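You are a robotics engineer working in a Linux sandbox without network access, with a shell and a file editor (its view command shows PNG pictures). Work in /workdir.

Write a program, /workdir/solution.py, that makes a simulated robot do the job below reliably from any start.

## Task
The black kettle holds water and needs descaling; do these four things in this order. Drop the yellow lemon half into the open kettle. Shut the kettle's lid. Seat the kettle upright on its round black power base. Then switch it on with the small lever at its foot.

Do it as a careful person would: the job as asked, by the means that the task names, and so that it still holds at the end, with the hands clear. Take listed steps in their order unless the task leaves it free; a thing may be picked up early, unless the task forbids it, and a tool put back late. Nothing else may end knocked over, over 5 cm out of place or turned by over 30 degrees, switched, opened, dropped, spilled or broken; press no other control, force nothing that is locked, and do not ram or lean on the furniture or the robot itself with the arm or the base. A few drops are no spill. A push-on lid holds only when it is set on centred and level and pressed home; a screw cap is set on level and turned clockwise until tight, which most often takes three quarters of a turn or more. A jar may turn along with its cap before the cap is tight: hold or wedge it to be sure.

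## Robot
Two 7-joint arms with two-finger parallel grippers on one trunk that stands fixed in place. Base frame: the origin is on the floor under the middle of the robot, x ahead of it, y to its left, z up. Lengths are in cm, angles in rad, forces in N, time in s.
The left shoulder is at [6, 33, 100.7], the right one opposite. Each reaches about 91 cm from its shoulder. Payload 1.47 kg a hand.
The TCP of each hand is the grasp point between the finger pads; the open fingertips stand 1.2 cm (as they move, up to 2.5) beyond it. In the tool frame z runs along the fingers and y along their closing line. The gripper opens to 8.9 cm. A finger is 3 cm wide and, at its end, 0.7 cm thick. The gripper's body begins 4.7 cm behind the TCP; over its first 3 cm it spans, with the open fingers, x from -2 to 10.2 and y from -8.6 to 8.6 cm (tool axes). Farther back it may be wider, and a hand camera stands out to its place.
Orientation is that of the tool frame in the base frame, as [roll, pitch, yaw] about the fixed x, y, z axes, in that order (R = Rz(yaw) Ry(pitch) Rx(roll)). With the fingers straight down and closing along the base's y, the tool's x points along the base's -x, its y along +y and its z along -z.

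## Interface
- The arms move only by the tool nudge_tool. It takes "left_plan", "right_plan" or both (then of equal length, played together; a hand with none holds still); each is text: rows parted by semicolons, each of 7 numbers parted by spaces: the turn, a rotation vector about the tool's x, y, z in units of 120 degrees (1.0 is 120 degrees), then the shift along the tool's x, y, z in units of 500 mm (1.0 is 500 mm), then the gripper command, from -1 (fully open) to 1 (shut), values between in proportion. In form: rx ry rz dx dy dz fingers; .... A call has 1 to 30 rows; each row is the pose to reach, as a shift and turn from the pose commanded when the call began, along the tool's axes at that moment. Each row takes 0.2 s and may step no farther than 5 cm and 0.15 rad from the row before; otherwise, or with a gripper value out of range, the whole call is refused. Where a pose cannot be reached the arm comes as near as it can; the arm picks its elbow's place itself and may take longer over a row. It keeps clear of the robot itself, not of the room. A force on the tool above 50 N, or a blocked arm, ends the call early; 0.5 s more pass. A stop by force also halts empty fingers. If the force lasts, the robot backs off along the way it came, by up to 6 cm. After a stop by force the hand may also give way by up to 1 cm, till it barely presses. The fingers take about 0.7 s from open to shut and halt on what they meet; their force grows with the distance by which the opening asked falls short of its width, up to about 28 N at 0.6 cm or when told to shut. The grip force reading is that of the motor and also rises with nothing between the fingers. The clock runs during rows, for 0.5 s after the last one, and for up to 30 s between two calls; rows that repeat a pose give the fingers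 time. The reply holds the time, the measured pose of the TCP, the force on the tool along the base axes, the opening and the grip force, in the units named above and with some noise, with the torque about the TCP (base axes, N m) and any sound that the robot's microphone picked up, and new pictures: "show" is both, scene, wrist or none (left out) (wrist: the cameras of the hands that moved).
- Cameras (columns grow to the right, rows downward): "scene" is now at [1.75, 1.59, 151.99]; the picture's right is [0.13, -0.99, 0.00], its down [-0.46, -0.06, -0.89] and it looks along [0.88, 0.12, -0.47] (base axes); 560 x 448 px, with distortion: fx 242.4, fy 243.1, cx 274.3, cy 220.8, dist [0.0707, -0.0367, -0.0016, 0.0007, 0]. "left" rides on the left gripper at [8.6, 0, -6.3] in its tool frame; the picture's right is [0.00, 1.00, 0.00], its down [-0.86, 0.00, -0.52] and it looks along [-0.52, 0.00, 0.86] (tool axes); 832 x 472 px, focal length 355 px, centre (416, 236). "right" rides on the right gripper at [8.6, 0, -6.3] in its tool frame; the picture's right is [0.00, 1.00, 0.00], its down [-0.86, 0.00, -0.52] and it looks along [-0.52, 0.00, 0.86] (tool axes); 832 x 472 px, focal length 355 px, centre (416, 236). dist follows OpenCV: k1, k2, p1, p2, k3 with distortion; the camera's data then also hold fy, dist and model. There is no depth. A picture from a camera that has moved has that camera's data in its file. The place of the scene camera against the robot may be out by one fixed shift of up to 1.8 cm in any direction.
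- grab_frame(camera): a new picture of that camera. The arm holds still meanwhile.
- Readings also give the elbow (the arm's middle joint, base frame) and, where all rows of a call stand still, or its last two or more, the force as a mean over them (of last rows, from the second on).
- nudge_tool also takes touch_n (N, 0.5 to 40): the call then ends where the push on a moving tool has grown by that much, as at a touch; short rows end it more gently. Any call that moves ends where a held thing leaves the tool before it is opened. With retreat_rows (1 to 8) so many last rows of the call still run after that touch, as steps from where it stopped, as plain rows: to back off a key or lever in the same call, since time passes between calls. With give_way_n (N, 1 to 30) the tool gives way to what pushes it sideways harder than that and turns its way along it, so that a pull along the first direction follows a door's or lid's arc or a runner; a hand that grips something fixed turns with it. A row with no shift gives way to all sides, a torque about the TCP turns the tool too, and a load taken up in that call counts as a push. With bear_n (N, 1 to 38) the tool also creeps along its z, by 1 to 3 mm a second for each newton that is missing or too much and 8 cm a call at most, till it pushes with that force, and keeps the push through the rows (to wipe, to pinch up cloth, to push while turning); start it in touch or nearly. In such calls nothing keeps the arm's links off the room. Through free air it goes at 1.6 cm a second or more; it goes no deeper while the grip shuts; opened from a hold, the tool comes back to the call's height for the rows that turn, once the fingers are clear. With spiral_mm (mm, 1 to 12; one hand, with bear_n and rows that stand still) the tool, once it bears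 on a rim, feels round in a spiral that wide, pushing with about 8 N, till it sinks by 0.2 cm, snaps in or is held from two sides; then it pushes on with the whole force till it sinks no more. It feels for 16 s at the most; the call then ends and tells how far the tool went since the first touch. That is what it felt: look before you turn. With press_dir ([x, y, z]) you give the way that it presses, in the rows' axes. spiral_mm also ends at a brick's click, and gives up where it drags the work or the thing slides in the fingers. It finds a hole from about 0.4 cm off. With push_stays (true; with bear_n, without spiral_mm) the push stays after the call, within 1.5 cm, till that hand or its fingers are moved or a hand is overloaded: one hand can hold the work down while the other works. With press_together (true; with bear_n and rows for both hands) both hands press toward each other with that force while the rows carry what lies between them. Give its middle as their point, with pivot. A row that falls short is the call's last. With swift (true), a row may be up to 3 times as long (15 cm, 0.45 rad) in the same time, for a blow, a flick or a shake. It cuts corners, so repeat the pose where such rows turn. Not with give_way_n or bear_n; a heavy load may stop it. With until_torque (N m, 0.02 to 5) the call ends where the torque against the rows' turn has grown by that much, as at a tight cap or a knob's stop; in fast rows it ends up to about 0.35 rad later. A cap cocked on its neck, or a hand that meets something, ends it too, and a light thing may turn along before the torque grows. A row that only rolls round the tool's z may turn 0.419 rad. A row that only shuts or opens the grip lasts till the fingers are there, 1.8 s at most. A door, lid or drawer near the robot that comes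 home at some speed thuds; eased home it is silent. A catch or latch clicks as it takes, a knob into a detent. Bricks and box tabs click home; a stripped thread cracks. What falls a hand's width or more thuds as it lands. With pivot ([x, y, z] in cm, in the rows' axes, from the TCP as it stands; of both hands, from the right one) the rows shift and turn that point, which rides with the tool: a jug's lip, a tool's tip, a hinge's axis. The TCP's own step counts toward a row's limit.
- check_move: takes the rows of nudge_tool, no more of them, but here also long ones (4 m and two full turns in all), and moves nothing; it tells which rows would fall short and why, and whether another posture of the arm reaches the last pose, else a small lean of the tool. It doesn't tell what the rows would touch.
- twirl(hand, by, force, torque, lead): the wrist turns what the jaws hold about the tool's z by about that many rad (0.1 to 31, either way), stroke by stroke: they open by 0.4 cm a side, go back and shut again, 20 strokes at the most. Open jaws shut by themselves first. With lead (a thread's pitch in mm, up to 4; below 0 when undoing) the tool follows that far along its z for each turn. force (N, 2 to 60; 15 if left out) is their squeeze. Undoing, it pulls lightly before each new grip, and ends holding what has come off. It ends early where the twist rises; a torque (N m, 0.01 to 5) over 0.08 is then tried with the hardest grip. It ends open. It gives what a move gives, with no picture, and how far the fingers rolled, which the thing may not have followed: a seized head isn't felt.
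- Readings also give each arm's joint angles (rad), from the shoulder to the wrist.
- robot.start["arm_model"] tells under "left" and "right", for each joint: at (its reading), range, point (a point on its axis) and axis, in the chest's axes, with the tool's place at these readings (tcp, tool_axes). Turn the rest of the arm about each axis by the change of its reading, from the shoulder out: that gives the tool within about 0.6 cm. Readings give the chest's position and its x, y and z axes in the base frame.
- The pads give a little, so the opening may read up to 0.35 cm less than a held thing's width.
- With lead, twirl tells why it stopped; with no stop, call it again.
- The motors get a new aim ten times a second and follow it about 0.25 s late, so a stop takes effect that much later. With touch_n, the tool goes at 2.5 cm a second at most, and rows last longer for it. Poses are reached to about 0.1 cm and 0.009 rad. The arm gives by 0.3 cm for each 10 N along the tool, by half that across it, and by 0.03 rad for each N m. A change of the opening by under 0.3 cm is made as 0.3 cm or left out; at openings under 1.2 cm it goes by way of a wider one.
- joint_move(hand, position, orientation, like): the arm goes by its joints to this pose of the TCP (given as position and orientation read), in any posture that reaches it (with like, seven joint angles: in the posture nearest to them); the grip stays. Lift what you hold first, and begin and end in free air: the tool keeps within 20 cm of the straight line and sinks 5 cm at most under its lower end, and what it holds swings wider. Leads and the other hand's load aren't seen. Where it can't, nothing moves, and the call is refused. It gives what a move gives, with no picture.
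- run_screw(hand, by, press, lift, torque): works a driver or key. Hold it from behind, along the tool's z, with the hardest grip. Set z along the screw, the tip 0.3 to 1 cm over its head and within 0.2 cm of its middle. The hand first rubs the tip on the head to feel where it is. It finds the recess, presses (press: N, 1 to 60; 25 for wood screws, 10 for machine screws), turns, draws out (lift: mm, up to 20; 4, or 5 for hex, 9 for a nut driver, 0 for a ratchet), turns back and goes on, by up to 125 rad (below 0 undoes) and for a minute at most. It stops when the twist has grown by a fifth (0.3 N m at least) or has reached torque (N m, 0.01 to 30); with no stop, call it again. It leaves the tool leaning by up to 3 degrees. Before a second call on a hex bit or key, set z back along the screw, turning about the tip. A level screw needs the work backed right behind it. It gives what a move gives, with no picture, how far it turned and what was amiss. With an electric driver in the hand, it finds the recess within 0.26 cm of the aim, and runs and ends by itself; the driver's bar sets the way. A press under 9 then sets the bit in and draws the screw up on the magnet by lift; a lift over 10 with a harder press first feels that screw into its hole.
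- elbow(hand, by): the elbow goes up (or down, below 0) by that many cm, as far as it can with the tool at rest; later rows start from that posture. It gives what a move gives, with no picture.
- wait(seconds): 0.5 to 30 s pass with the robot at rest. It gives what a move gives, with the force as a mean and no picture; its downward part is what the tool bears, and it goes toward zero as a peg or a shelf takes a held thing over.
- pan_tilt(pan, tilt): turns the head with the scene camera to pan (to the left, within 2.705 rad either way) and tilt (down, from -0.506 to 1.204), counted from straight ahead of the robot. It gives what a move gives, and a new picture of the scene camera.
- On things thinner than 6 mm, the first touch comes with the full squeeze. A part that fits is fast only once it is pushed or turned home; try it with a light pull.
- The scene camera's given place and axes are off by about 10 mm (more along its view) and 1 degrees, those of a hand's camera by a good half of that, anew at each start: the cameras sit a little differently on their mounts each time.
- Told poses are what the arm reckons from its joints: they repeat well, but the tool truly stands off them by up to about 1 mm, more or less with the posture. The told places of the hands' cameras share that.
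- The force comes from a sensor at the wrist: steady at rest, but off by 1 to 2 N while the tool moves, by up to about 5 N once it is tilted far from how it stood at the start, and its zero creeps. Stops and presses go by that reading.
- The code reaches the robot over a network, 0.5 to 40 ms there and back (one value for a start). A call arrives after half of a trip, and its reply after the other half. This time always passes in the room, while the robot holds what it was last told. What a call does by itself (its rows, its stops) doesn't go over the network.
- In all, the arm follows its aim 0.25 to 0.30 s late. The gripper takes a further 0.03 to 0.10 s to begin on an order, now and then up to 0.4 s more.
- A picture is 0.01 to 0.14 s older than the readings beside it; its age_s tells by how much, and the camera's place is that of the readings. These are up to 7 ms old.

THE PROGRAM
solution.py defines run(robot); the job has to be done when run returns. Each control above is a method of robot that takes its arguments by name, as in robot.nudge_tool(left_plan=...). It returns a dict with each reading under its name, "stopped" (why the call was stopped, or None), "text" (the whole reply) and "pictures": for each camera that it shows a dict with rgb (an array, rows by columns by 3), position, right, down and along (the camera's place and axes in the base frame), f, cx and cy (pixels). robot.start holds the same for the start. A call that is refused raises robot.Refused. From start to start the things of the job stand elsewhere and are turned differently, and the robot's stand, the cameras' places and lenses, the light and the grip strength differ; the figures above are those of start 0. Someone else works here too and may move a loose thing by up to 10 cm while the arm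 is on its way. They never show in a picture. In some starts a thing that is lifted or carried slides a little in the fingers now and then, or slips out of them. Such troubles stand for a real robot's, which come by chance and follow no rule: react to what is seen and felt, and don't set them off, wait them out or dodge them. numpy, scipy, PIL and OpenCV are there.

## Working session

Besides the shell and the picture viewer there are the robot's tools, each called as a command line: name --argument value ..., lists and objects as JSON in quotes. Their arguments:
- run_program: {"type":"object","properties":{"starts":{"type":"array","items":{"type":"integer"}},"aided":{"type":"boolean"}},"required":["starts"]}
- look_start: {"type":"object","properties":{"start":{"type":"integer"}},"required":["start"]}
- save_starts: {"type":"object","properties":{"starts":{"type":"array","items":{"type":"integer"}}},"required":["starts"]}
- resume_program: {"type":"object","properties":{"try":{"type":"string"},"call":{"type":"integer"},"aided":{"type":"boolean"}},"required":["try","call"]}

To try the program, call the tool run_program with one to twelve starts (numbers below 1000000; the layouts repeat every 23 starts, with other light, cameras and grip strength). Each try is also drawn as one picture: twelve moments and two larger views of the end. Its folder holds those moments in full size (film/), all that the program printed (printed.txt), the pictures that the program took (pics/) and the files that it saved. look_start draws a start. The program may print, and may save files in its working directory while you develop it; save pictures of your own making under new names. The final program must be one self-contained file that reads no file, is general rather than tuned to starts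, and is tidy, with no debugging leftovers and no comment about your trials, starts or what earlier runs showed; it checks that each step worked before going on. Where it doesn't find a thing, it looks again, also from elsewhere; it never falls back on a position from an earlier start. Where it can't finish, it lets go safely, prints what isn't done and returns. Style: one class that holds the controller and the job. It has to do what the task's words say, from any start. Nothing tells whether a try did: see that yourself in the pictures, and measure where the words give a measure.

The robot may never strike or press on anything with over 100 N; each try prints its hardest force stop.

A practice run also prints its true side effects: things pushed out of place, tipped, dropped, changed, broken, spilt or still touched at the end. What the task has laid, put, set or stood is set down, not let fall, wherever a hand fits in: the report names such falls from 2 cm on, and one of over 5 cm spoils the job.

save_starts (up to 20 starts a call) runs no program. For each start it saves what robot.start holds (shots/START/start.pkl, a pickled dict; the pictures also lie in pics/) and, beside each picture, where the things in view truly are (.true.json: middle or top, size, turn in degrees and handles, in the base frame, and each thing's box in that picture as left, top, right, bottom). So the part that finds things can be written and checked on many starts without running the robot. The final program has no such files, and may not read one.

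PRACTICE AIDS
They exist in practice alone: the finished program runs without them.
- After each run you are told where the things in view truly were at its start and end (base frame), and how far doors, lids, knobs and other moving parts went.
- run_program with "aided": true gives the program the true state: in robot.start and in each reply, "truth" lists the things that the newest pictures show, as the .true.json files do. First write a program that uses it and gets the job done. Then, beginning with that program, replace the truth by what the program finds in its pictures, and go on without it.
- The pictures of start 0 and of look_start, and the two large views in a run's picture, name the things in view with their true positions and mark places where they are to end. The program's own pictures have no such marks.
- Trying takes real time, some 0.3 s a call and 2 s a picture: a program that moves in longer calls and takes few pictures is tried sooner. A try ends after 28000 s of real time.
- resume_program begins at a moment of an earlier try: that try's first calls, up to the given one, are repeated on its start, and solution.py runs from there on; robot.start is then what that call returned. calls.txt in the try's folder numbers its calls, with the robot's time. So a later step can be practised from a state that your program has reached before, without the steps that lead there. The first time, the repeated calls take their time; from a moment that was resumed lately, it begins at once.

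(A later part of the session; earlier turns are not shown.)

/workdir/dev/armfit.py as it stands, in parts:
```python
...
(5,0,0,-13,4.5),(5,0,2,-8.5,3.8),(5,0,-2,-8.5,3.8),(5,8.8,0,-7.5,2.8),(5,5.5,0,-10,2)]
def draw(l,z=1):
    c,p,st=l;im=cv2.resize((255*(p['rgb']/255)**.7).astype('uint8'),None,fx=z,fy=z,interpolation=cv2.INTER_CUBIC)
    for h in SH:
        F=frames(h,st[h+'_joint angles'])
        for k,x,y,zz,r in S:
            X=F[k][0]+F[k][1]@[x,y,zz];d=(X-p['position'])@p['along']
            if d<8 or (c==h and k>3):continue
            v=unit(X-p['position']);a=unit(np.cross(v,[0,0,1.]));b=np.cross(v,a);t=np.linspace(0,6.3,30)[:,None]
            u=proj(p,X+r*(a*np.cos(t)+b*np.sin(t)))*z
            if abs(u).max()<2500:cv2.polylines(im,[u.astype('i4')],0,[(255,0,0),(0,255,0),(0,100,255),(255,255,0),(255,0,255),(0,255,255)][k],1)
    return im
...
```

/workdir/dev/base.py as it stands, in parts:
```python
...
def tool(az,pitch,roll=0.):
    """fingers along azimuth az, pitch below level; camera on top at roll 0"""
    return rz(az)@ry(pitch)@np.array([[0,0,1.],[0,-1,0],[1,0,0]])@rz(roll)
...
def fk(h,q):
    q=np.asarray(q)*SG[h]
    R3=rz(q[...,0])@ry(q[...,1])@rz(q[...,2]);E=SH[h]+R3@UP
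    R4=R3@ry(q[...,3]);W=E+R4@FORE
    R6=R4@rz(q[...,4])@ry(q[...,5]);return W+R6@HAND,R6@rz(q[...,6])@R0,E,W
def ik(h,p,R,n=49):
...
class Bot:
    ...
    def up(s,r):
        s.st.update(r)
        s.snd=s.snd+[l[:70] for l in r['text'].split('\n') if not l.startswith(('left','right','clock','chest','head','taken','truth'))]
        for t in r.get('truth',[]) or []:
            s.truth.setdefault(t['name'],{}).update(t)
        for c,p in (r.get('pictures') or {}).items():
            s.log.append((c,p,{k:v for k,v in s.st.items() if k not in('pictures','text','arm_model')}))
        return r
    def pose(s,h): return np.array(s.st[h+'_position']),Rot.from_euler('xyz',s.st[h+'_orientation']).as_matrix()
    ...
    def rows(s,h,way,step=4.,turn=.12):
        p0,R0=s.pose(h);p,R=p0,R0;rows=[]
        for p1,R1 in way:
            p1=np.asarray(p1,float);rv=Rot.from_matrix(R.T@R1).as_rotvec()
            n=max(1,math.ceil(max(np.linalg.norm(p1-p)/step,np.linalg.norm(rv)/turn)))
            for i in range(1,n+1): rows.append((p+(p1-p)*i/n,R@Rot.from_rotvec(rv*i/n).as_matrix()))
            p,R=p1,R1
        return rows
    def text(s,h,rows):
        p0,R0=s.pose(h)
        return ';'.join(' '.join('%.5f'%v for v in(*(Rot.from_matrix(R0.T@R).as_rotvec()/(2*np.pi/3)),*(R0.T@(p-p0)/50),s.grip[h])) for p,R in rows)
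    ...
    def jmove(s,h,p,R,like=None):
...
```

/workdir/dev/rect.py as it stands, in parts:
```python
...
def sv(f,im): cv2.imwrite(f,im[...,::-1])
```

View /tmp/m0.png

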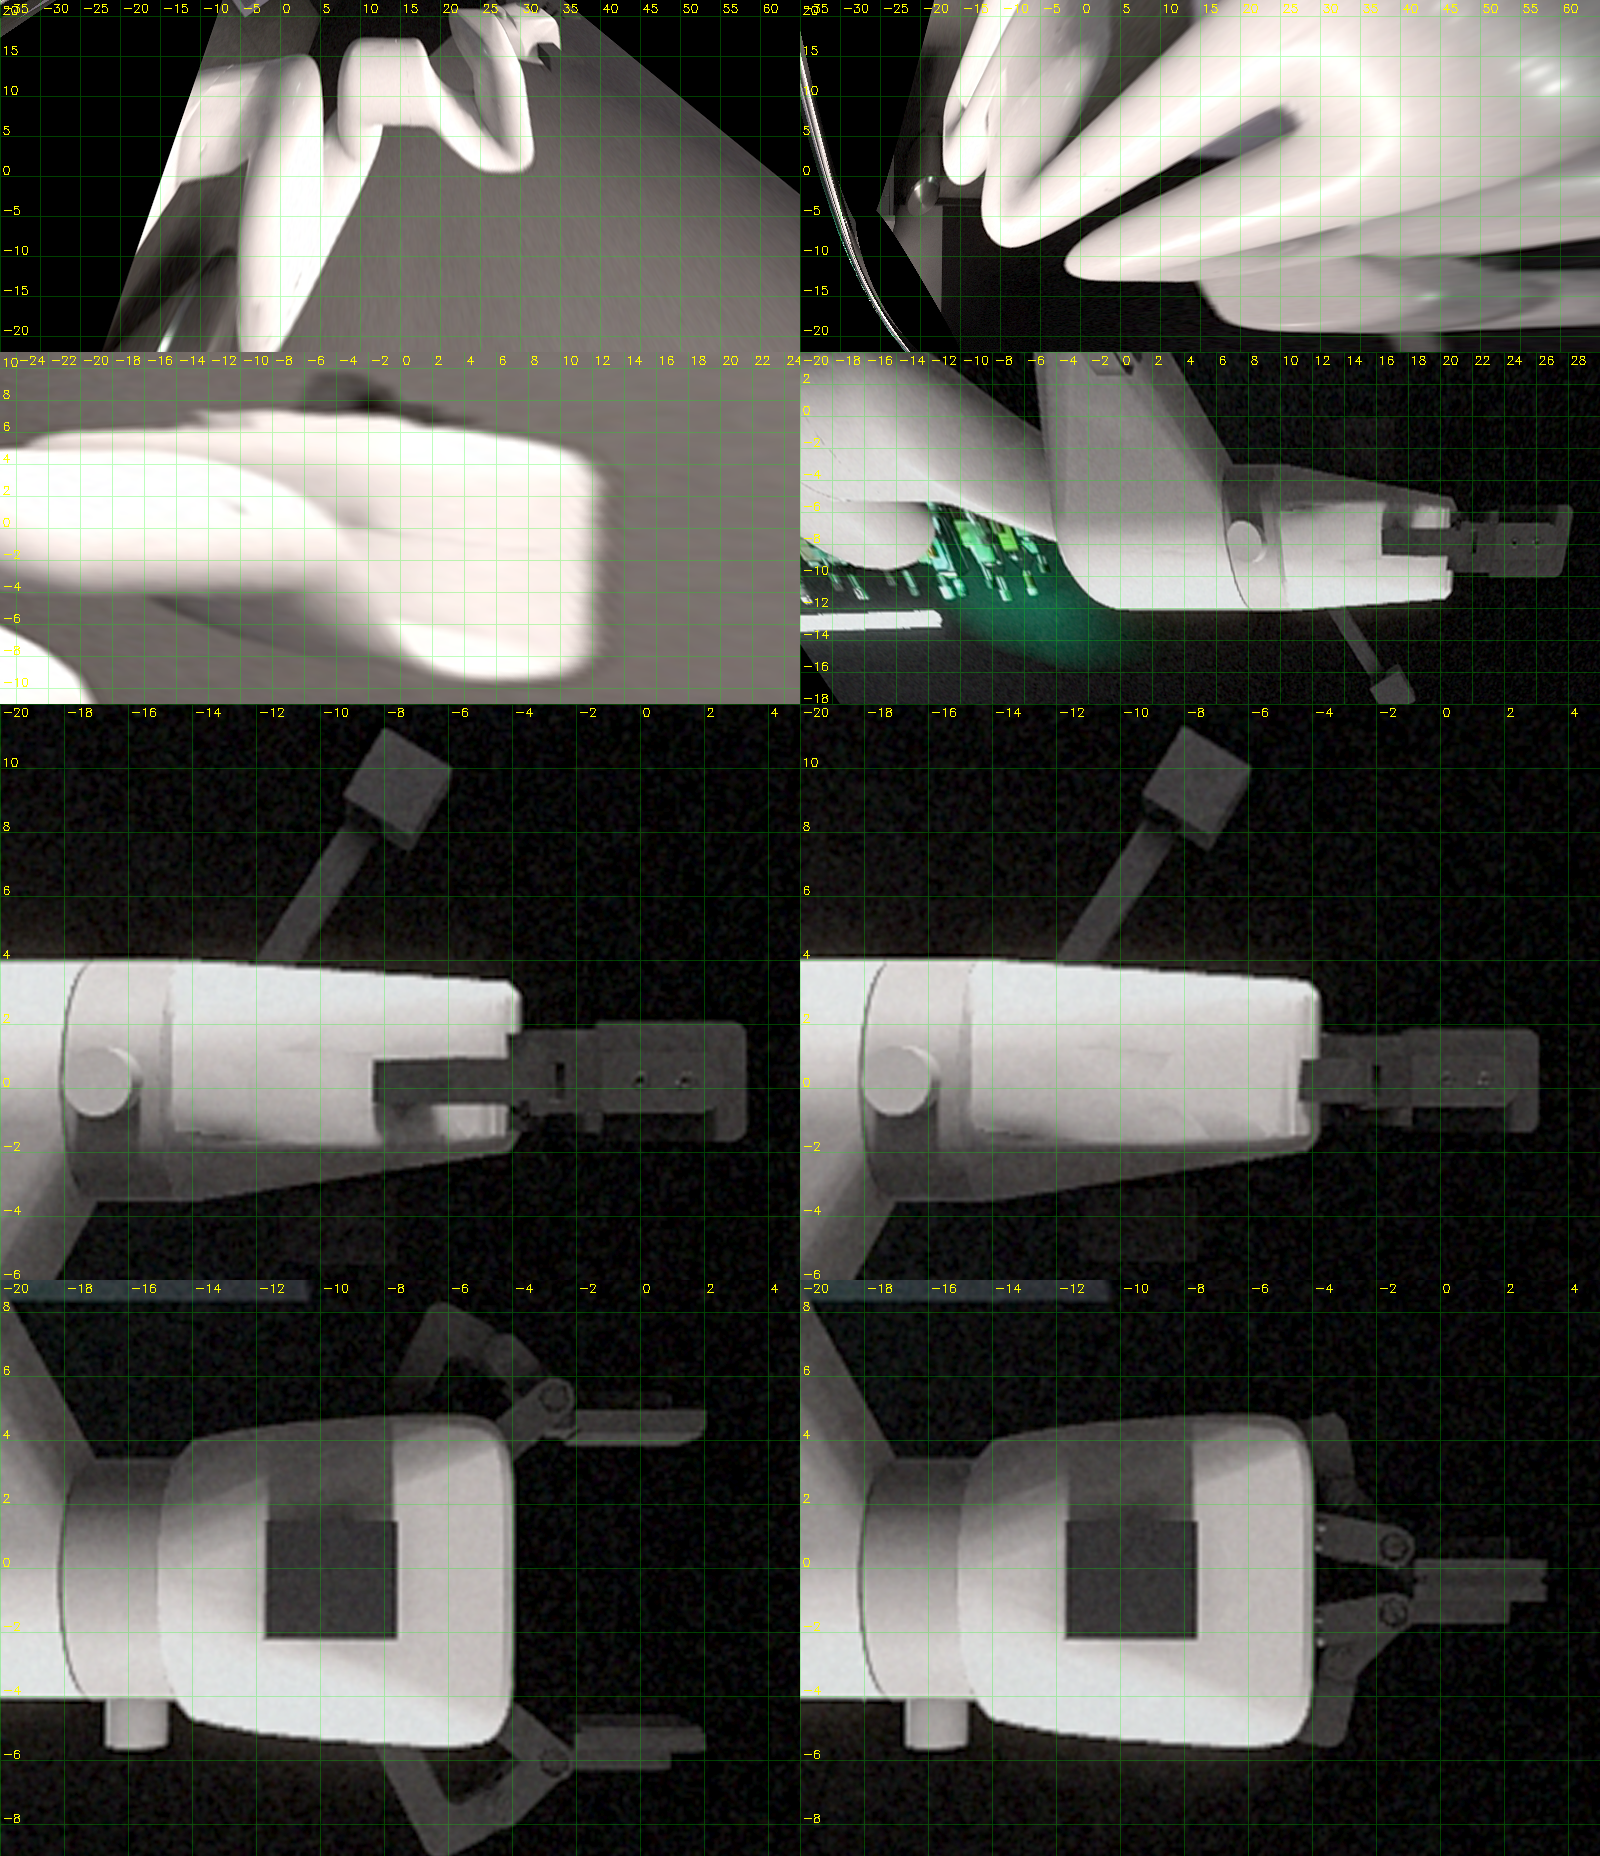

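```bash
cd /workdir; python3 - <<'E'
s=open('dev/armfit.py').read()
a=s.index('S=[');b=s.index('def draw')
s=s[:a]+'''S=[(0,0,0,0,6.5),(0,0,9,0,6.5),(0,0,9,8,6),(0,0,8,13,6),(0,0,0,14,6),(1,-5,0,-8,5.8),(1,0,0,0,5.8),(2,0,-8.5,0,5.8),(2,-4,-8.5,6,5.5),(2,-7.75,-8,12,5.8),(2,-7.75,0,12.5,5.6),(3,0,0,-15,5),(3,0,-4,-9,5),(3,0,-6.5,-4,4.5),(3,0,-6,0,4.8),(4,0,.5,0,5.2),(4,-6.5,0,-.5,5),(4,-7.6,0,5.5,4.5),
(5,0,0,-15,4.5),(5,0,2.2,-11,3.6),(5,0,-2.2,-11,3.6),(5,9.1,0,-8,2.4),(5,5.5,0,-10.5,1.5)]
'''+s[b:]
s=s.replace("@[x,y,zz];","@[x,y*(-1 if h=='left' else 1),zz];").replace("if d<8 or","if d<8 or d<.55*np.linalg.norm(X-p['position']) or")
a=s.index("  r1=")
s=s[:a]+'''  D=pickle.load(open('runs/009_start3/log.pkl','rb'))
  r1=np.hstack([draw(l) for l in(A[4],A[5],A[7])]);r2=np.hstack([draw(l) for l in(Bs[-1],Cs[20],D[4])]);r3=np.hstack([draw(Bl[0]),draw(D[10]),np.zeros((472,16,3),'u1')])
  sv('/tmp/m0.png',np.vstack([r1,r2,r3]))
'''
open('dev/armfit.py','w').write(s)
E
python3 dev/armfit.py
cat > dev/e8.py <<'E'
def run(robot):
    import time
    b=Bot(robot);rng=np.random.default_rng(1);out=[];t0=time.time()
    for h,o in(('left','right'),('right','left')):
        sg=1 if h=='left' else -1
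        b.jmove(o,[25,-sg*45,135],tool(0,.6))
        for k in range(14):
            while True:
                p=np.array([rng.uniform(45,80),sg*rng.uniform(-10,35),rng.uniform(126,135)]);R=tool(rng.uniform(-1.3,.6)*sg,rng.uniform(0,.8),rng.uniform(-.6,.6))
                if len(ik(h,p,R))>10:break
            if k%3==0:
                Q=ik(h,p,R);E=fk(h,Q)[2];Q=Q[(E[:,2]>112)&(np.abs(Q[:,0])<2)]
                q0=b.q(h);like=Q[np.argmin(np.abs(Q-q0).sum(1)+rng.uniform(0,3,len(Q)))]
                n=math.ceil(np.abs(like-q0).max()/.6)
                for i in range(1,n+1):
                    q=q0+(like-q0)*i/n;pp,RR,_,_=fk(h,q);qa=b.q(h)
                    try: b.up(robot.joint_move(hand=h,position=pp.tolist(),orientation=Rot.from_matrix(RR).as_euler('xyz').tolist(),like=q.tolist()));e=''
                    except robot.Refused as x: e=str(x)
                    out.append(('j',h,qa,q,b.q(h),e))
            else:
                qa=b.q(h);rows=b.rows(h,[(p,R)])[:30]
                c=robot.check_move(**{h+'_plan':b.text(h,rows)})
                r=b.up(robot.nudge_tool(**{h+'_plan':b.text(h,rows)}));out.append(('n',h,qa,rows,b.q(h),r['stopped'],c))
    print(time.time()-t0)
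    pickle.dump(out,open('out.pkl','wb'))
E
cat dev/base.py dev/e8.py > solution.py
```

```text
(no output)
```

View /tmp/m0.png

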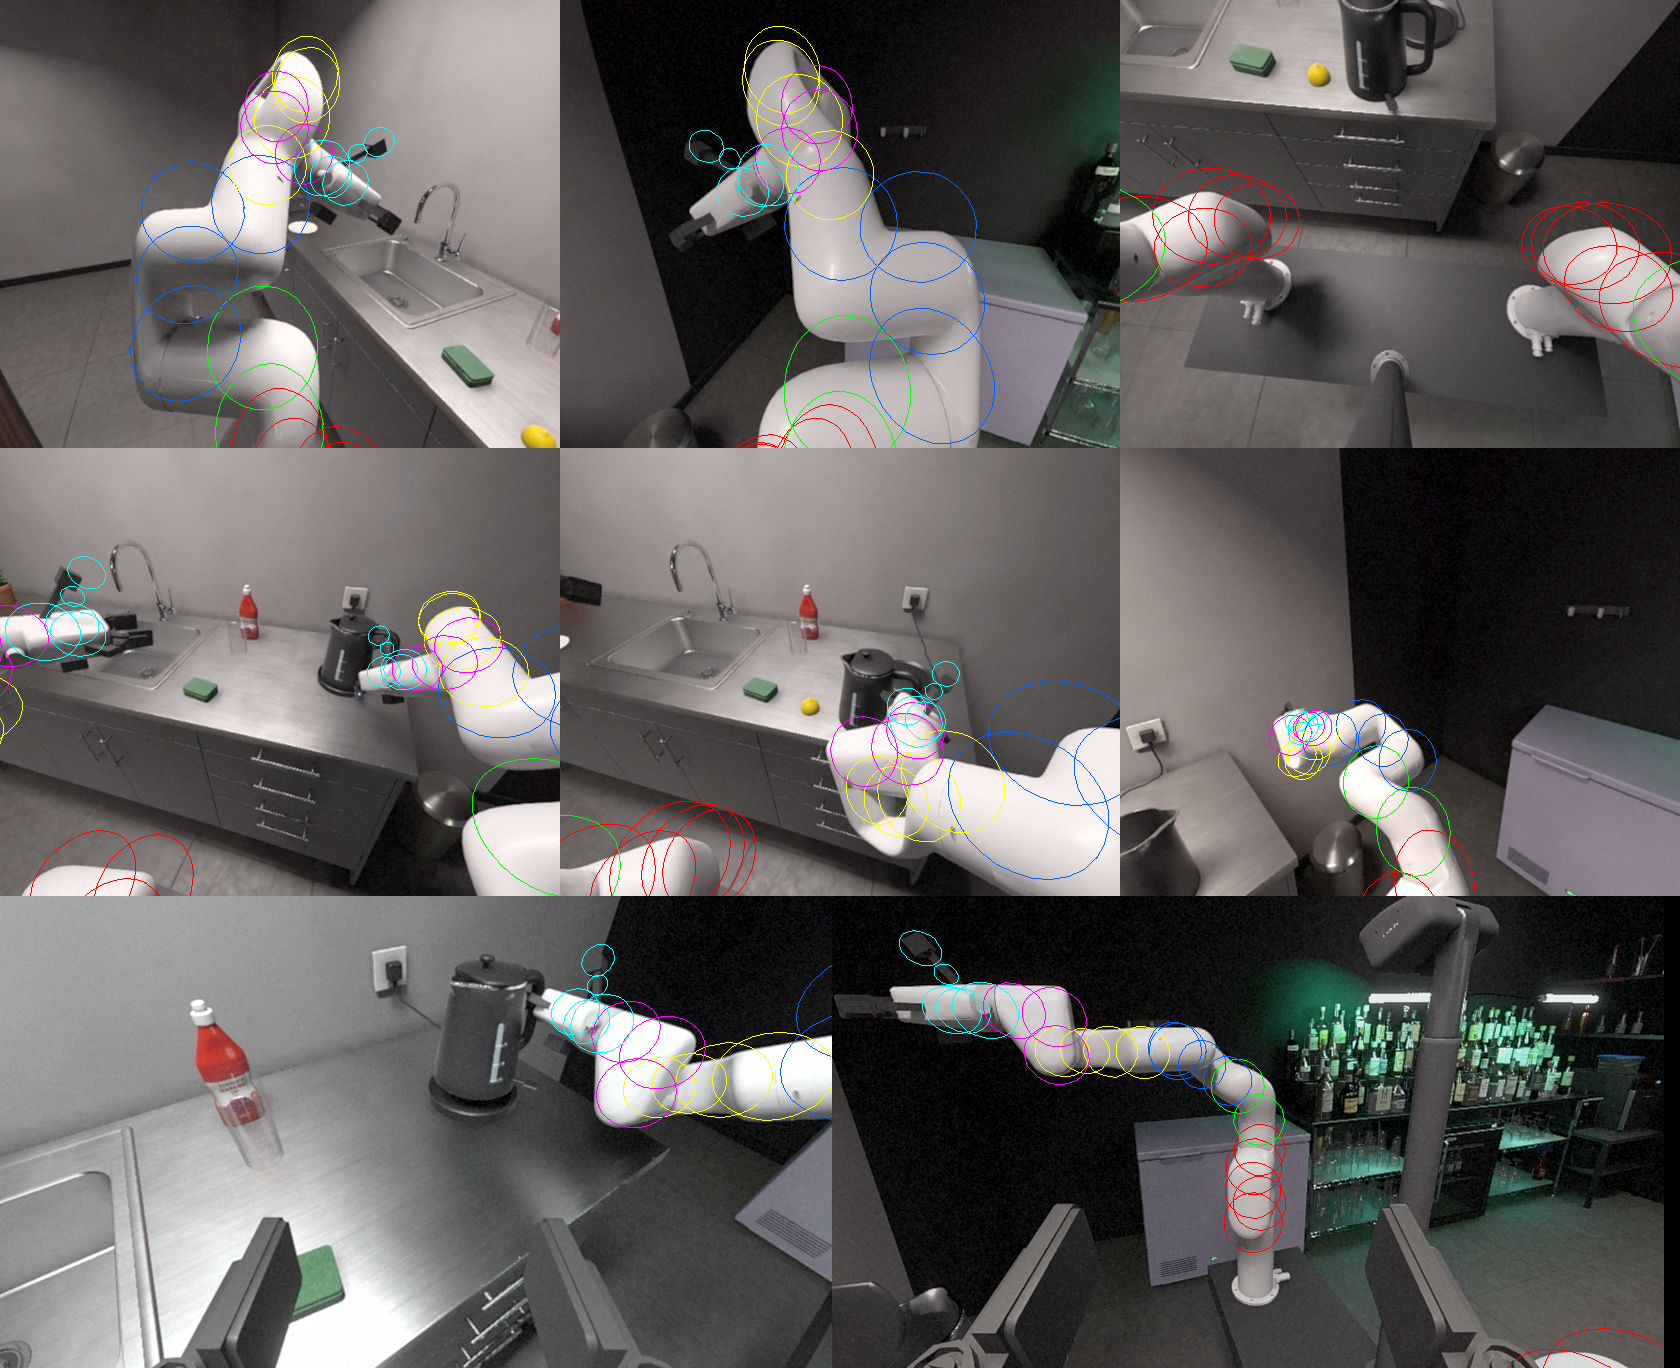

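run_program --starts '[3]'

```text
start 3: the program ran to its end; ended at 95 s after 68 calls; force stops 0; side effects: none; picture: runs/010_start3/film.png
truly, at the start (base frame, cm): lemon half middle [57.0, 22.1, 93.0], turned 32.0 degrees; kettle middle [60.7, 3.6, 100.8], turned 82.0 degrees; kettle lid middle [60.9, 5.7, 116.6], turned to 81.8 degrees (shut 0.0, open 82.0); kettle base top [87.7, 13.5, 92.7], turned 173.0 degrees
truly, at the end (base frame, cm): lemon half middle [57.0, 22.1, 93.0], turned 32.0 degrees; kettle middle [60.7, 3.6, 100.8], turned 82.0 degrees; kettle lid middle [60.9, 5.7, 116.6], turned to 81.8 degrees (shut 0.0, open 82.0); kettle base top [87.7, 13.5, 92.7], turned 173.0 degrees; kettle switch middle [70.6, 4.6, 93.2], turned to 0.0 degrees (shut 0.0, open 14.0)
truly, parts that move: kettle lid turns from 0 (shut) to 82 (open) degrees: 81.8 at the start, 81.8 to 81.8 on the way, 81.8 at the end; kettle switch turns from 0 (shut) to 14 (open) degrees: 0 at the start, 0 to 0 on the way, 0 at the end
off [-0.17 -1.18 -0.26  2.07  0.08  1.31 -0.37] [-0.58 -1.08 -0.23  2.05  0.42  1.4  -0.66]
off [-0.33 -1.14 -0.25  2.07  0.22  1.34 -0.49] [-1.01 -1.   -0.17  2.01  0.71  1.6  -0.93]
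79.97104954719543
```

```bash
cd /workdir; cat > /tmp/t.py <<'E'
exec(open('dev/base.py').read())
O=pickle.load(open('runs/010_start3/out.pkl','rb'))
def jac(h,q):
    p,R,_,_=fk(h,q);P,RR,_,_=fk(h,q+np.eye(7)*1e-5)
    return np.vstack([(P-p).T/1e-5/30,Rot.from_matrix(RR@R.T).as_rotvec().T/1e-5])
def follow(h,q,rows):
    for p,R in rows:
        for _ in range(4):
            a,A,_,_=fk(h,q);e=np.r_[(p-a)/30,Rot.from_matrix(R@A.T).as_rotvec()];J=jac(h,q);q=q+J.T@np.linalg.solve(J@J.T+1e-4*np.eye(6),e)
    return q
for o in O:
    h=o[1]
    if o[0]=='j': print('j',h,'want',o[3],'diff %.2f'%np.abs(o[3]-o[4]).max(),'E',fk(h,o[3])[2].round(),fk(h,o[4])[2].round(),o[5])
    else:
        q=follow(h,o[2],o[3]);print('n',h,len(o[3]),'from',o[2],'got',o[4],'minnorm diff',q-o[4],'dE',(fk(h,o[4])[2]-fk(h,q)[2]).round(),'err %.1f'%np.linalg.norm(fk(h,o[4])[0]-o[3][-1][0]),o[5])
print(set(o[6]['text'] for o in O if o[0]=='n'),[o[6] for o in O if o[0]=='n'][0].keys())
E
python3 /tmp/t.py
```

```text
j left want [ 0.89 -0.14 -0.31  1.26  0.46  1.62 -2.33] diff 0.03 E [  8.  33. 130.] [  8.  33. 130.] 
j left want [ 1.03 -0.02 -0.56  1.31  0.93  1.04 -2.21] diff 0.23 E [ 10.  31. 130.] [ 10.  31. 130.] 
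j left want [ 1.16  0.11 -0.82  1.36  1.4   0.46 -2.09] diff 0.08 E [ 12.  28. 129.] [ 12.  29. 129.] 
j left want [ 1.3   0.23 -1.07  1.4   1.88 -0.11 -1.96] diff 0.05 E [ 13.  25. 129.] [ 13.  26. 129.] 
j left want [ 1.44  0.35 -1.33  1.45  2.35 -0.69 -1.84] diff 0.13 E [ 13.  22. 128.] [ 13.  23. 128.] 
n left 12 from [ 1.42  0.3  -1.25  1.48  2.23 -0.72 -1.76] got [ 2.09 -0.45 -1.94  1.46  1.22  0.64 -1.83] minnorm diff [-0.01 -0.01  0.02 -0.   -0.02 -0.01 -0.  ] dE [-0. -0.  0.] err 0.2 None
n left 5 from [ 2.09 -0.45 -1.94  1.46  1.22  0.64 -1.83] got [ 2.22 -0.32 -2.16  1.31  0.63  1.02 -1.48] minnorm diff [-0. -0.  0.  0. -0. -0.  0.] dE [ 0. -0.  0.] err 0.0 None
j left want [ 2.14  0.14 -2.28  1.45  0.67  1.14 -1.07] diff 0.13 E [  9.  30. 130.] [  9.  29. 130.] 
j left want [ 2.07  0.59 -2.4   1.6   0.71  1.25 -0.66] diff 0.03 E [  3.  20. 127.] [  3.  19. 127.] 
j left want [ 1.99  1.05 -2.52  1.74  0.75  1.36 -0.25] diff 2.03 E [ -1.  10. 119.] [ 13.  47. 126.] 
n left 8 from [ 1.88 -0.69 -0.54  1.68 -1.28  1.84  0.99] got [ 2.22 -1.38 -1.    1.62 -1.61  0.92  0.06] minnorm diff [-0.    0.   -0.01 -0.    0.01 -0.01  0.  ] dE [-0.  0. -0.] err 0.2 None
n left 7 from [ 2.22 -1.38 -1.    1.62 -1.61  0.92  0.06] got [ 2.12 -0.88 -0.9   1.82 -1.89  1.39  1.25] minnorm diff [-0.01  0.01  0.    0.    0.   -0.01  0.  ] dE [ 0.  0. -0.] err 0.3 None
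j left want [ 2.07 -0.66 -1.03  1.86 -1.29  0.91  0.87] diff 0.07 E [ 17.  45. 126.] [ 16.  44. 126.] 
j left want [ 2.02 -0.43 -1.15  1.9  -0.7   0.43  0.5 ] diff 0.08 E [ 15.  40. 128.] [ 14.  40. 129.] 
j left want [ 1.97 -0.21 -1.27  1.94 -0.11 -0.05  0.12] diff 0.02 E [ 12.  35. 130.] [ 12.  35. 130.] 
n left 8 from [ 1.97 -0.21 -1.27  1.94 -0.09 -0.05  0.11] got [ 1.01 -0.65 -0.78  2.3  -0.45  0.09  0.02] minnorm diff [ 0.02 -0.01 -0.02 -0.01 -0.03  0.01  0.02] dE [-0. -0.  0.] err 0.2 None
n left 7 from [ 1.01 -0.65 -0.78  2.3  -0.45  0.09  0.02] got [ 1.1  -0.32 -0.34  1.81 -0.36  0.72  0.19] minnorm diff [-0.01 -0.    0.01  0.01  0.   -0.   -0.01] dE [0. 0. 0.] err 0.2 None
j left want [ 0.69 -0.05 -0.17  1.48 -0.06  0.87 -0.03] diff 0.04 E [  9.  31. 130.] [  9.  31. 130.] 
j left want [ 0.28  0.21  0.01  1.15  0.25  1.01 -0.26] diff 0.01 E [ 17.  30. 128.] [ 17.  30. 128.] 
j left want [-0.13  0.47  0.19  0.82  0.55  1.15 -0.49] diff 0.00 E [ 24.  34. 124.] [ 24.  34. 124.] 
n left 9 from [-0.13  0.47  0.19  0.81  0.56  1.15 -0.49] got [-0.58 -0.94  0.86  2.35  0.38  0.19  0.73] minnorm diff [ 0.01  0.01 -0.    0.   -0.01 -0.01  0.  ] dE [ 0. -0. -0.] err 0.1 None
n left 10 from [-0.58 -0.94  0.86  2.35  0.38  0.19  0.73] got [-0.26 -0.65  0.83  2.14  0.01  0.3  -0.07] minnorm diff [ 0.02  0.02 -0.01 -0.   -0.04  0.    0.03] dE [-0. -0. -0.] err 0.2 None
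j left want [-0.3  -0.7   0.8   2.25  0.03  0.17  0.34] diff 0.04 E [ -8.  25. 125.] [ -8.  25. 125.] 
j left want [-0.35 -0.76  0.78  2.36  0.06  0.04  0.74] diff 0.01 E [ -9.  24. 124.] [ -9.  24. 125.] 
n left 9 from [-0.34 -0.76  0.78  2.36  0.07  0.04  0.73] got [ 0.82 -0.17 -0.5   1.8   0.28  0.41 -0.98] minnorm diff [ 0.06 -0.   -0.05  0.   -0.02  0.    0.02] dE [-0. -0.  0.] err 0.1 None
j right want [-0.12 -0.86 -0.37  2.04  0.46  1.1  -0.69] diff 0.01 E [-13. -33. 124.] [-13. -33. 124.] 
j right want [ 0.33 -0.63 -0.51  2.03  0.49  0.79 -0.71] diff 0.00 E [ -6. -40. 127.] [ -6. -40. 127.] 
j right want [ 0.78 -0.4  -0.66  2.02  0.53  0.49 -0.74] diff 0.01 E [  3. -41. 129.] [  3. -41. 129.] 
n right 8 from [ 0.77 -0.4  -0.65  2.02  0.54  0.49 -0.74] got [-0.46 -0.69  0.59  2.16 -0.41  0.61  0.64] minnorm diff [ 0.    0.01  0.   -0.01 -0.01  0.01  0.  ] dE [-0.  0. -0.] err 0.1 None
n right 7 from [-0.46 -0.69  0.59  2.16 -0.41  0.61  0.64] got [ 0.05 -0.57  0.35  2.18 -0.35  0.4   0.03] minnorm diff [-0.01 -0.    0.01  0.01 -0.01 -0.01  0.01] dE [ 0. -0.  0.] err 0.1 None
j right want [ 0.06 -0.57  0.36  2.18 -0.5   0.37  0.57] diff 0.01 E [ -6. -32. 128.] [ -6. -32. 128.] 
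j right want [ 0.07 -0.56  0.36  2.19 -0.65  0.34  1.11] diff 0.04 E [ -6. -32. 128.] [ -6. -32. 128.] 
n right 10 from [ 0.04 -0.57  0.38  2.19 -0.61  0.33  1.08] got [ 0.97 -0.29 -0.56  1.7   0.04  0.92 -0.68] minnorm diff [ 0.03 -0.01 -0.03  0.   -0.02 -0.    0.02] dE [-0.  0.  0.] err 0.1 None
n right 7 from [ 0.97 -0.29 -0.56  1.7   0.04  0.92 -0.68] got [ 0.75  0.64 -0.57  0.65  0.72  1.23 -0.24] minnorm diff [ 0.01 -0.   -0.01  0.01  0.01 -0.   -0.  ] dE [ 0. -0. -0.] err 0.2 None
j right want [ 0.74  0.65 -0.47  0.72  0.47  0.85  0.  ] diff 0.03 E [ 24. -20. 121.] [ 24. -20. 121.] 
j right want [ 0.72  0.66 -0.36  0.8   0.23  0.47  0.25] diff 0.01 E [ 24. -20. 121.] [ 24. -20. 121.] 
n right 7 from [ 0.72  0.66 -0.35  0.8   0.21  0.47  0.26] got [-0.24  0.04  0.31  1.59  1.5   0.85 -1.7 ] minnorm diff [-0.05 -0.    0.06  0.   -0.   -0.    0.01] dE [ 0.  0. -0.] err 0.1 None
n right 5 from [-0.24  0.04  0.31  1.59  1.5   0.85 -1.7 ] got [-0.28 -0.4   0.23  1.82  1.    1.27 -1.11] minnorm diff [-0.02 -0.    0.02  0.    0.01  0.   -0.01] dE [ 0. -0.  0.] err 0.1 None
j right want [ 0.28 -0.38 -0.35  1.81  1.06  1.1  -1.05] diff 0.01 E [  0. -37. 130.] [  0. -37. 130.] 
j right want [ 0.85 -0.37 -0.93  1.8   1.12  0.93 -0.98] diff 0.02 E [  4. -41. 129.] [  4. -41. 129.] 
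n right 8 from [ 0.83 -0.35 -0.92  1.8   1.13  0.95 -0.99] got [ 0.36  0.81 -0.89  0.7   1.93  1.5  -0.98] minnorm diff [ 0.03  0.02 -0.09  0.01  0.08  0.03  0.  ] dE [-0. -0.  0.] err 0.2 None
n right 9 from [ 0.36  0.81 -0.89  0.7   1.93  1.5  -0.98] got [-0.25 -0.67  0.82  2.17 -0.03  0.22  0.99] minnorm diff [ 0.   -0.   -0.   -0.   -0.01  0.01  0.01] dE [ 0. -0.  0.] err 0.2 None
j right want [-0.58 -0.62  0.92  1.85 -0.03  0.72  0.62] diff 0.02 E [ -4. -22. 126.] [ -4. -22. 126.] 
j right want [-0.92 -0.58  1.02  1.52 -0.02  1.21  0.25] diff 0.02 E [  1. -19. 127.] [  1. -20. 127.] 
n right 8 from [-0.9  -0.56  1.02  1.52 -0.04  1.21  0.26] got [ 0.01 -0.3  -0.04  1.98  0.94  0.6  -1.17] minnorm diff [ 0.03  0.   -0.03 -0.   -0.01 -0.01  0.01] dE [-0.  0. -0.] err 0.1 None
{'every row is in reach'} dict_keys(['stopped', 'text', 'every row is in reach', 'pictures'])
```

```bash
cd /workdir; mkdir -p src; cat > src/a_head.py <<'E'
"""Descale a kettle: lemon in, lid shut, kettle on its base, lever down.

Lengths are in cm and angles in rad. The pose of a thing is (x, y, z, yaw, tilt about x, tilt
about y). A kettle's own x axis runs from the middle of its foot toward its handle. The counter's
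own frame lies at its front right corner, x toward the wall and y toward the sink.
"""
import math
import time

import cv2
import numpy as np
from scipy import ndimage
from scipy.spatial.transform import Rotation

HANDS = ("left", "right")
UP = np.array([0.0, 0.0, 1.0])


def unit(v):
    v = np.asarray(v, float)
    return v / (np.linalg.norm(v, axis=-1, keepdims=True) + 1e-12)


def wrap(angle):
    return (angle + np.pi) % (2 * np.pi) - np.pi


def _turn(angle, i, j):
    angle = np.asarray(angle, float)
    m = np.zeros(angle.shape + (3, 3))
    m[..., i, i] = m[..., j, j] = np.cos(angle)
    m[..., j, i] = np.sin(angle)
    m[..., i, j] = -m[..., j, i]
    m[..., 3 - i - j, 3 - i - j] = 1.0
    return m


def rot_y(angle):
    return _turn(angle, 2, 0)


def rot_z(angle):
    return _turn(angle, 0, 1)


def rot(vector):
    return Rotation.from_rotvec(vector).as_matrix()


def rotvec(matrix):
    return Rotation.from_matrix(matrix).as_rotvec()


def axes_of(pose):
    return rot([pose[4], pose[5], 0.0]) @ rot_z(pose[3])


def placed(pose, points):
    """Points of a thing's own frame, in the base frame."""
    return np.asarray(points, float) @ axes_of(pose).T + pose[:3]


def aim(azimuth, pitch, roll=0.0):
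    """Tool axes with the fingers along the azimuth, pitched down; camera on top at roll 0."""
    level = np.array([[0.0, 0.0, 1.0], [0.0, -1.0, 0.0], [1.0, 0.0, 0.0]])
    return rot_z(azimuth) @ rot_y(pitch) @ level @ rot_z(roll)


def lathe(profile, centre=(0.0, 0.0), count=48):
    """Points of a body of revolution, from (radius, height) pairs."""
    a = np.linspace(0, 2 * np.pi, count, endpoint=False)
    return np.vstack([np.c_[centre[0] + r * np.cos(a), centre[1] + r * np.sin(a), np.full(count, z)]
                      for r, z in profile])


def ball(centre, radii):
    profile = [(math.cos(a), math.sin(a)) for a in np.linspace(-1.4, 1.4, 9)]
    return lathe(profile, count=16) * radii + centre


def box(xs, ys, zs):
    return np.array([(x, y, z) for x in xs for y in ys for z in zs], float)


E
cat > dev/shape.py <<'E'
exec(open('/workdir/src/a_head.py').read())
import pickle
np.set_printoptions(precision=2,suppress=True,linewidth=170)
PAR=dict(r0=7.0,r1=7.6,r2=7.7,r3=7.1,r4=6.4,z4=19.5,sp=8.0,spz=19.6,spl=16.,hb=12.6,ht=12.4,hz1=18.3,hz0=4.4,hzs=.6,hc=3.0,hr=1.15,hw=1.15,
 lr=6.45,lc=6.3,ll=11.0,l0=-.3,l1=.5,l2=1.1,kd=7.5,kn=2.6,kr=1.15,s0=10.,s1=13.,sw=1.2,sz0=2.,sz1=2.6,
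 b0=8.8,b1=8.95,b2=8.9,m0=2.8,m1=2.65,m2=2.1,m3=1.1,m4=4.1,fx=1.5,fz=1.2,fy=4.45,ft=.7)
def shapes(p,lid=1.428):
    g=type('o',(),p)
    body=lathe([(g.r0,0),(g.r1,.6),(g.r2,2.),(g.r3,10),(g.r4,g.z4)])
    spout=np.array([(-g.sp,.5,g.spz),(-g.sp,-.5,g.spz),(-5.5,2.8,19.5),(-5.5,-2.8,19.5),(-6.6,0,g.spl)])
    c=g.hc;k=c*.293
    line=[(6.5,g.hz1),(g.ht-c,g.hz1),(g.ht-k,g.hz1-k),(g.ht,g.hz1-c),(g.hb,g.hz0+g.hzs+c),(g.hb-k,g.hz0+g.hzs+k),(g.hb-c,g.hz0+g.hzs*.7),(7.5,g.hz0)]
    B=[ball((x,0,z),(g.hr,g.hw,g.hr)) for x,z in line]
    handle=[np.vstack(B[i:i+2]) for i in range(len(B)-1)]
    L=lathe([(g.lr-.2,g.l0),(g.lr,g.l1),(g.lr-2,g.l2)],(-g.lc,0));L[:,0]=np.maximum(L[:,0],-g.ll)
    kn=ball((-g.kd,0,g.kn),(g.kr,g.kr,.6))
    lidp=[q@rot_y(lid).T+[6.25,0,19.9] for q in(L,kn)]
    sw=box((g.s0,g.s1),(-g.sw,g.sw),(g.sz0,g.sz1))@rot_z(-np.pi/3).T
    return dict(kettle=[body,spout,*handle,*lidp,sw],base=[lathe([(g.b0,0),(g.b1,1.2),(g.b2,2.3)])],
      lemon=[lathe([(g.m0,0),(g.m1,1.2),(g.m2,2.4),(g.m3,3.4),(.3,g.m4)],count=32)],
      finger=[box((-g.fx,g.fx),(s*g.fy,s*(g.fy+g.ft)),(-2.8,g.fz)) for s in(1,-1)])
def project(p,m,X):
    A=np.c_[p['right'],p['down'],p['along']];d=((X-p['position'])@A-m[:3])@rot(m[3:])
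    z=np.maximum(d[...,2],1);x=d[...,0]/z;y=d[...,1]/z
    if 'dist' in p:
        k1,k2,p1,p2,k3=p['dist'];r=np.minimum(x*x+y*y,2.5);f=1+k1*r+k2*r*r+k3*r**3
        x,y=x*f+2*p1*x*y+p2*(r+2*x*x),y*f+p1*(r+2*y*y)+2*p2*x*y
    return np.stack([p['cx']+p['f']*x,p['cy']+p.get('fy',p['f'])*y],-1)
E
cat > /tmp/t.py <<'E'
exec(open('dev/shape.py').read())
import json
# offset of the body axis from the truth box centre
o=[];r=[]
for i in range(12):
    T={t['name']:t for c in('scene','left','right') for t in json.load(open(f'shots/{i}/pics/000_{c}.true.json'))['things']}
    if 'kettle switch' not in T: continue
    k=T['kettle'];a=T['kettle lid']['axis'];y=math.atan2(a[0],-a[1])+np.pi;R=rot_z(y)
    f=lambda v:(np.array(v)-k['centre'])@R
    r.append(np.r_[f(T['kettle switch']['pivot'])[:2],f(T['kettle switch']['handles'][0])[:2],f(T['kettle lid']['pivot'])[:2],f(k['handles'][0])[:2],(np.array(T['kettle switch']['axis'])@R)[:2]])
r=np.array(r);m=r.mean(0);print(m,r.std(0));print(m[0]+m[1]*np.tan(np.pi/6),m[2]+m[3]*np.tan(np.pi/6))
L=pickle.load(open('runs/002_start2/log.pkl','rb'));S=shapes(PAR)
P=dict(kettle=np.array([58.72,10.36,91,np.radians(-94),0,0]),base=np.array([79.2,-.8,91,0,0,0]),lemon=np.array([57.4,25.4,91,0,0,0]))
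ims=[]
for i in(9,11,13,17):
    c,p,st=L[i];im=(255*(p['rgb']/255)**.7).astype('u1')
    for n,parts in S.items():
        for X in parts:
            X=placed(P[n],X) if n in P else X@Rotation.from_euler('xyz',st[c+'_orientation']).as_matrix().T+st[c+'_position']
            cv2.polylines(im,[(cv2.convexHull(project(p,np.zeros(6),X).astype('f4'))*16).astype('i4')],1,(0,255,0),1,cv2.LINE_AA,4)
    ims.append(im)
cv2.imwrite('/tmp/m0.png',np.vstack([np.hstack(ims[:2]),np.hstack(ims[2:])])[...,::-1])
E
python3 /tmp/t.py
```

```text
[  0.45  -6.25   2.64 -10.1    3.02  -0.01   9.37  -0.     0.87   0.5 ] [0.03 0.05 0.04 0.04 0.03 0.04 0.04 0.04 0.   0.01]
-3.1587582833836896 -3.1849776666946417
```

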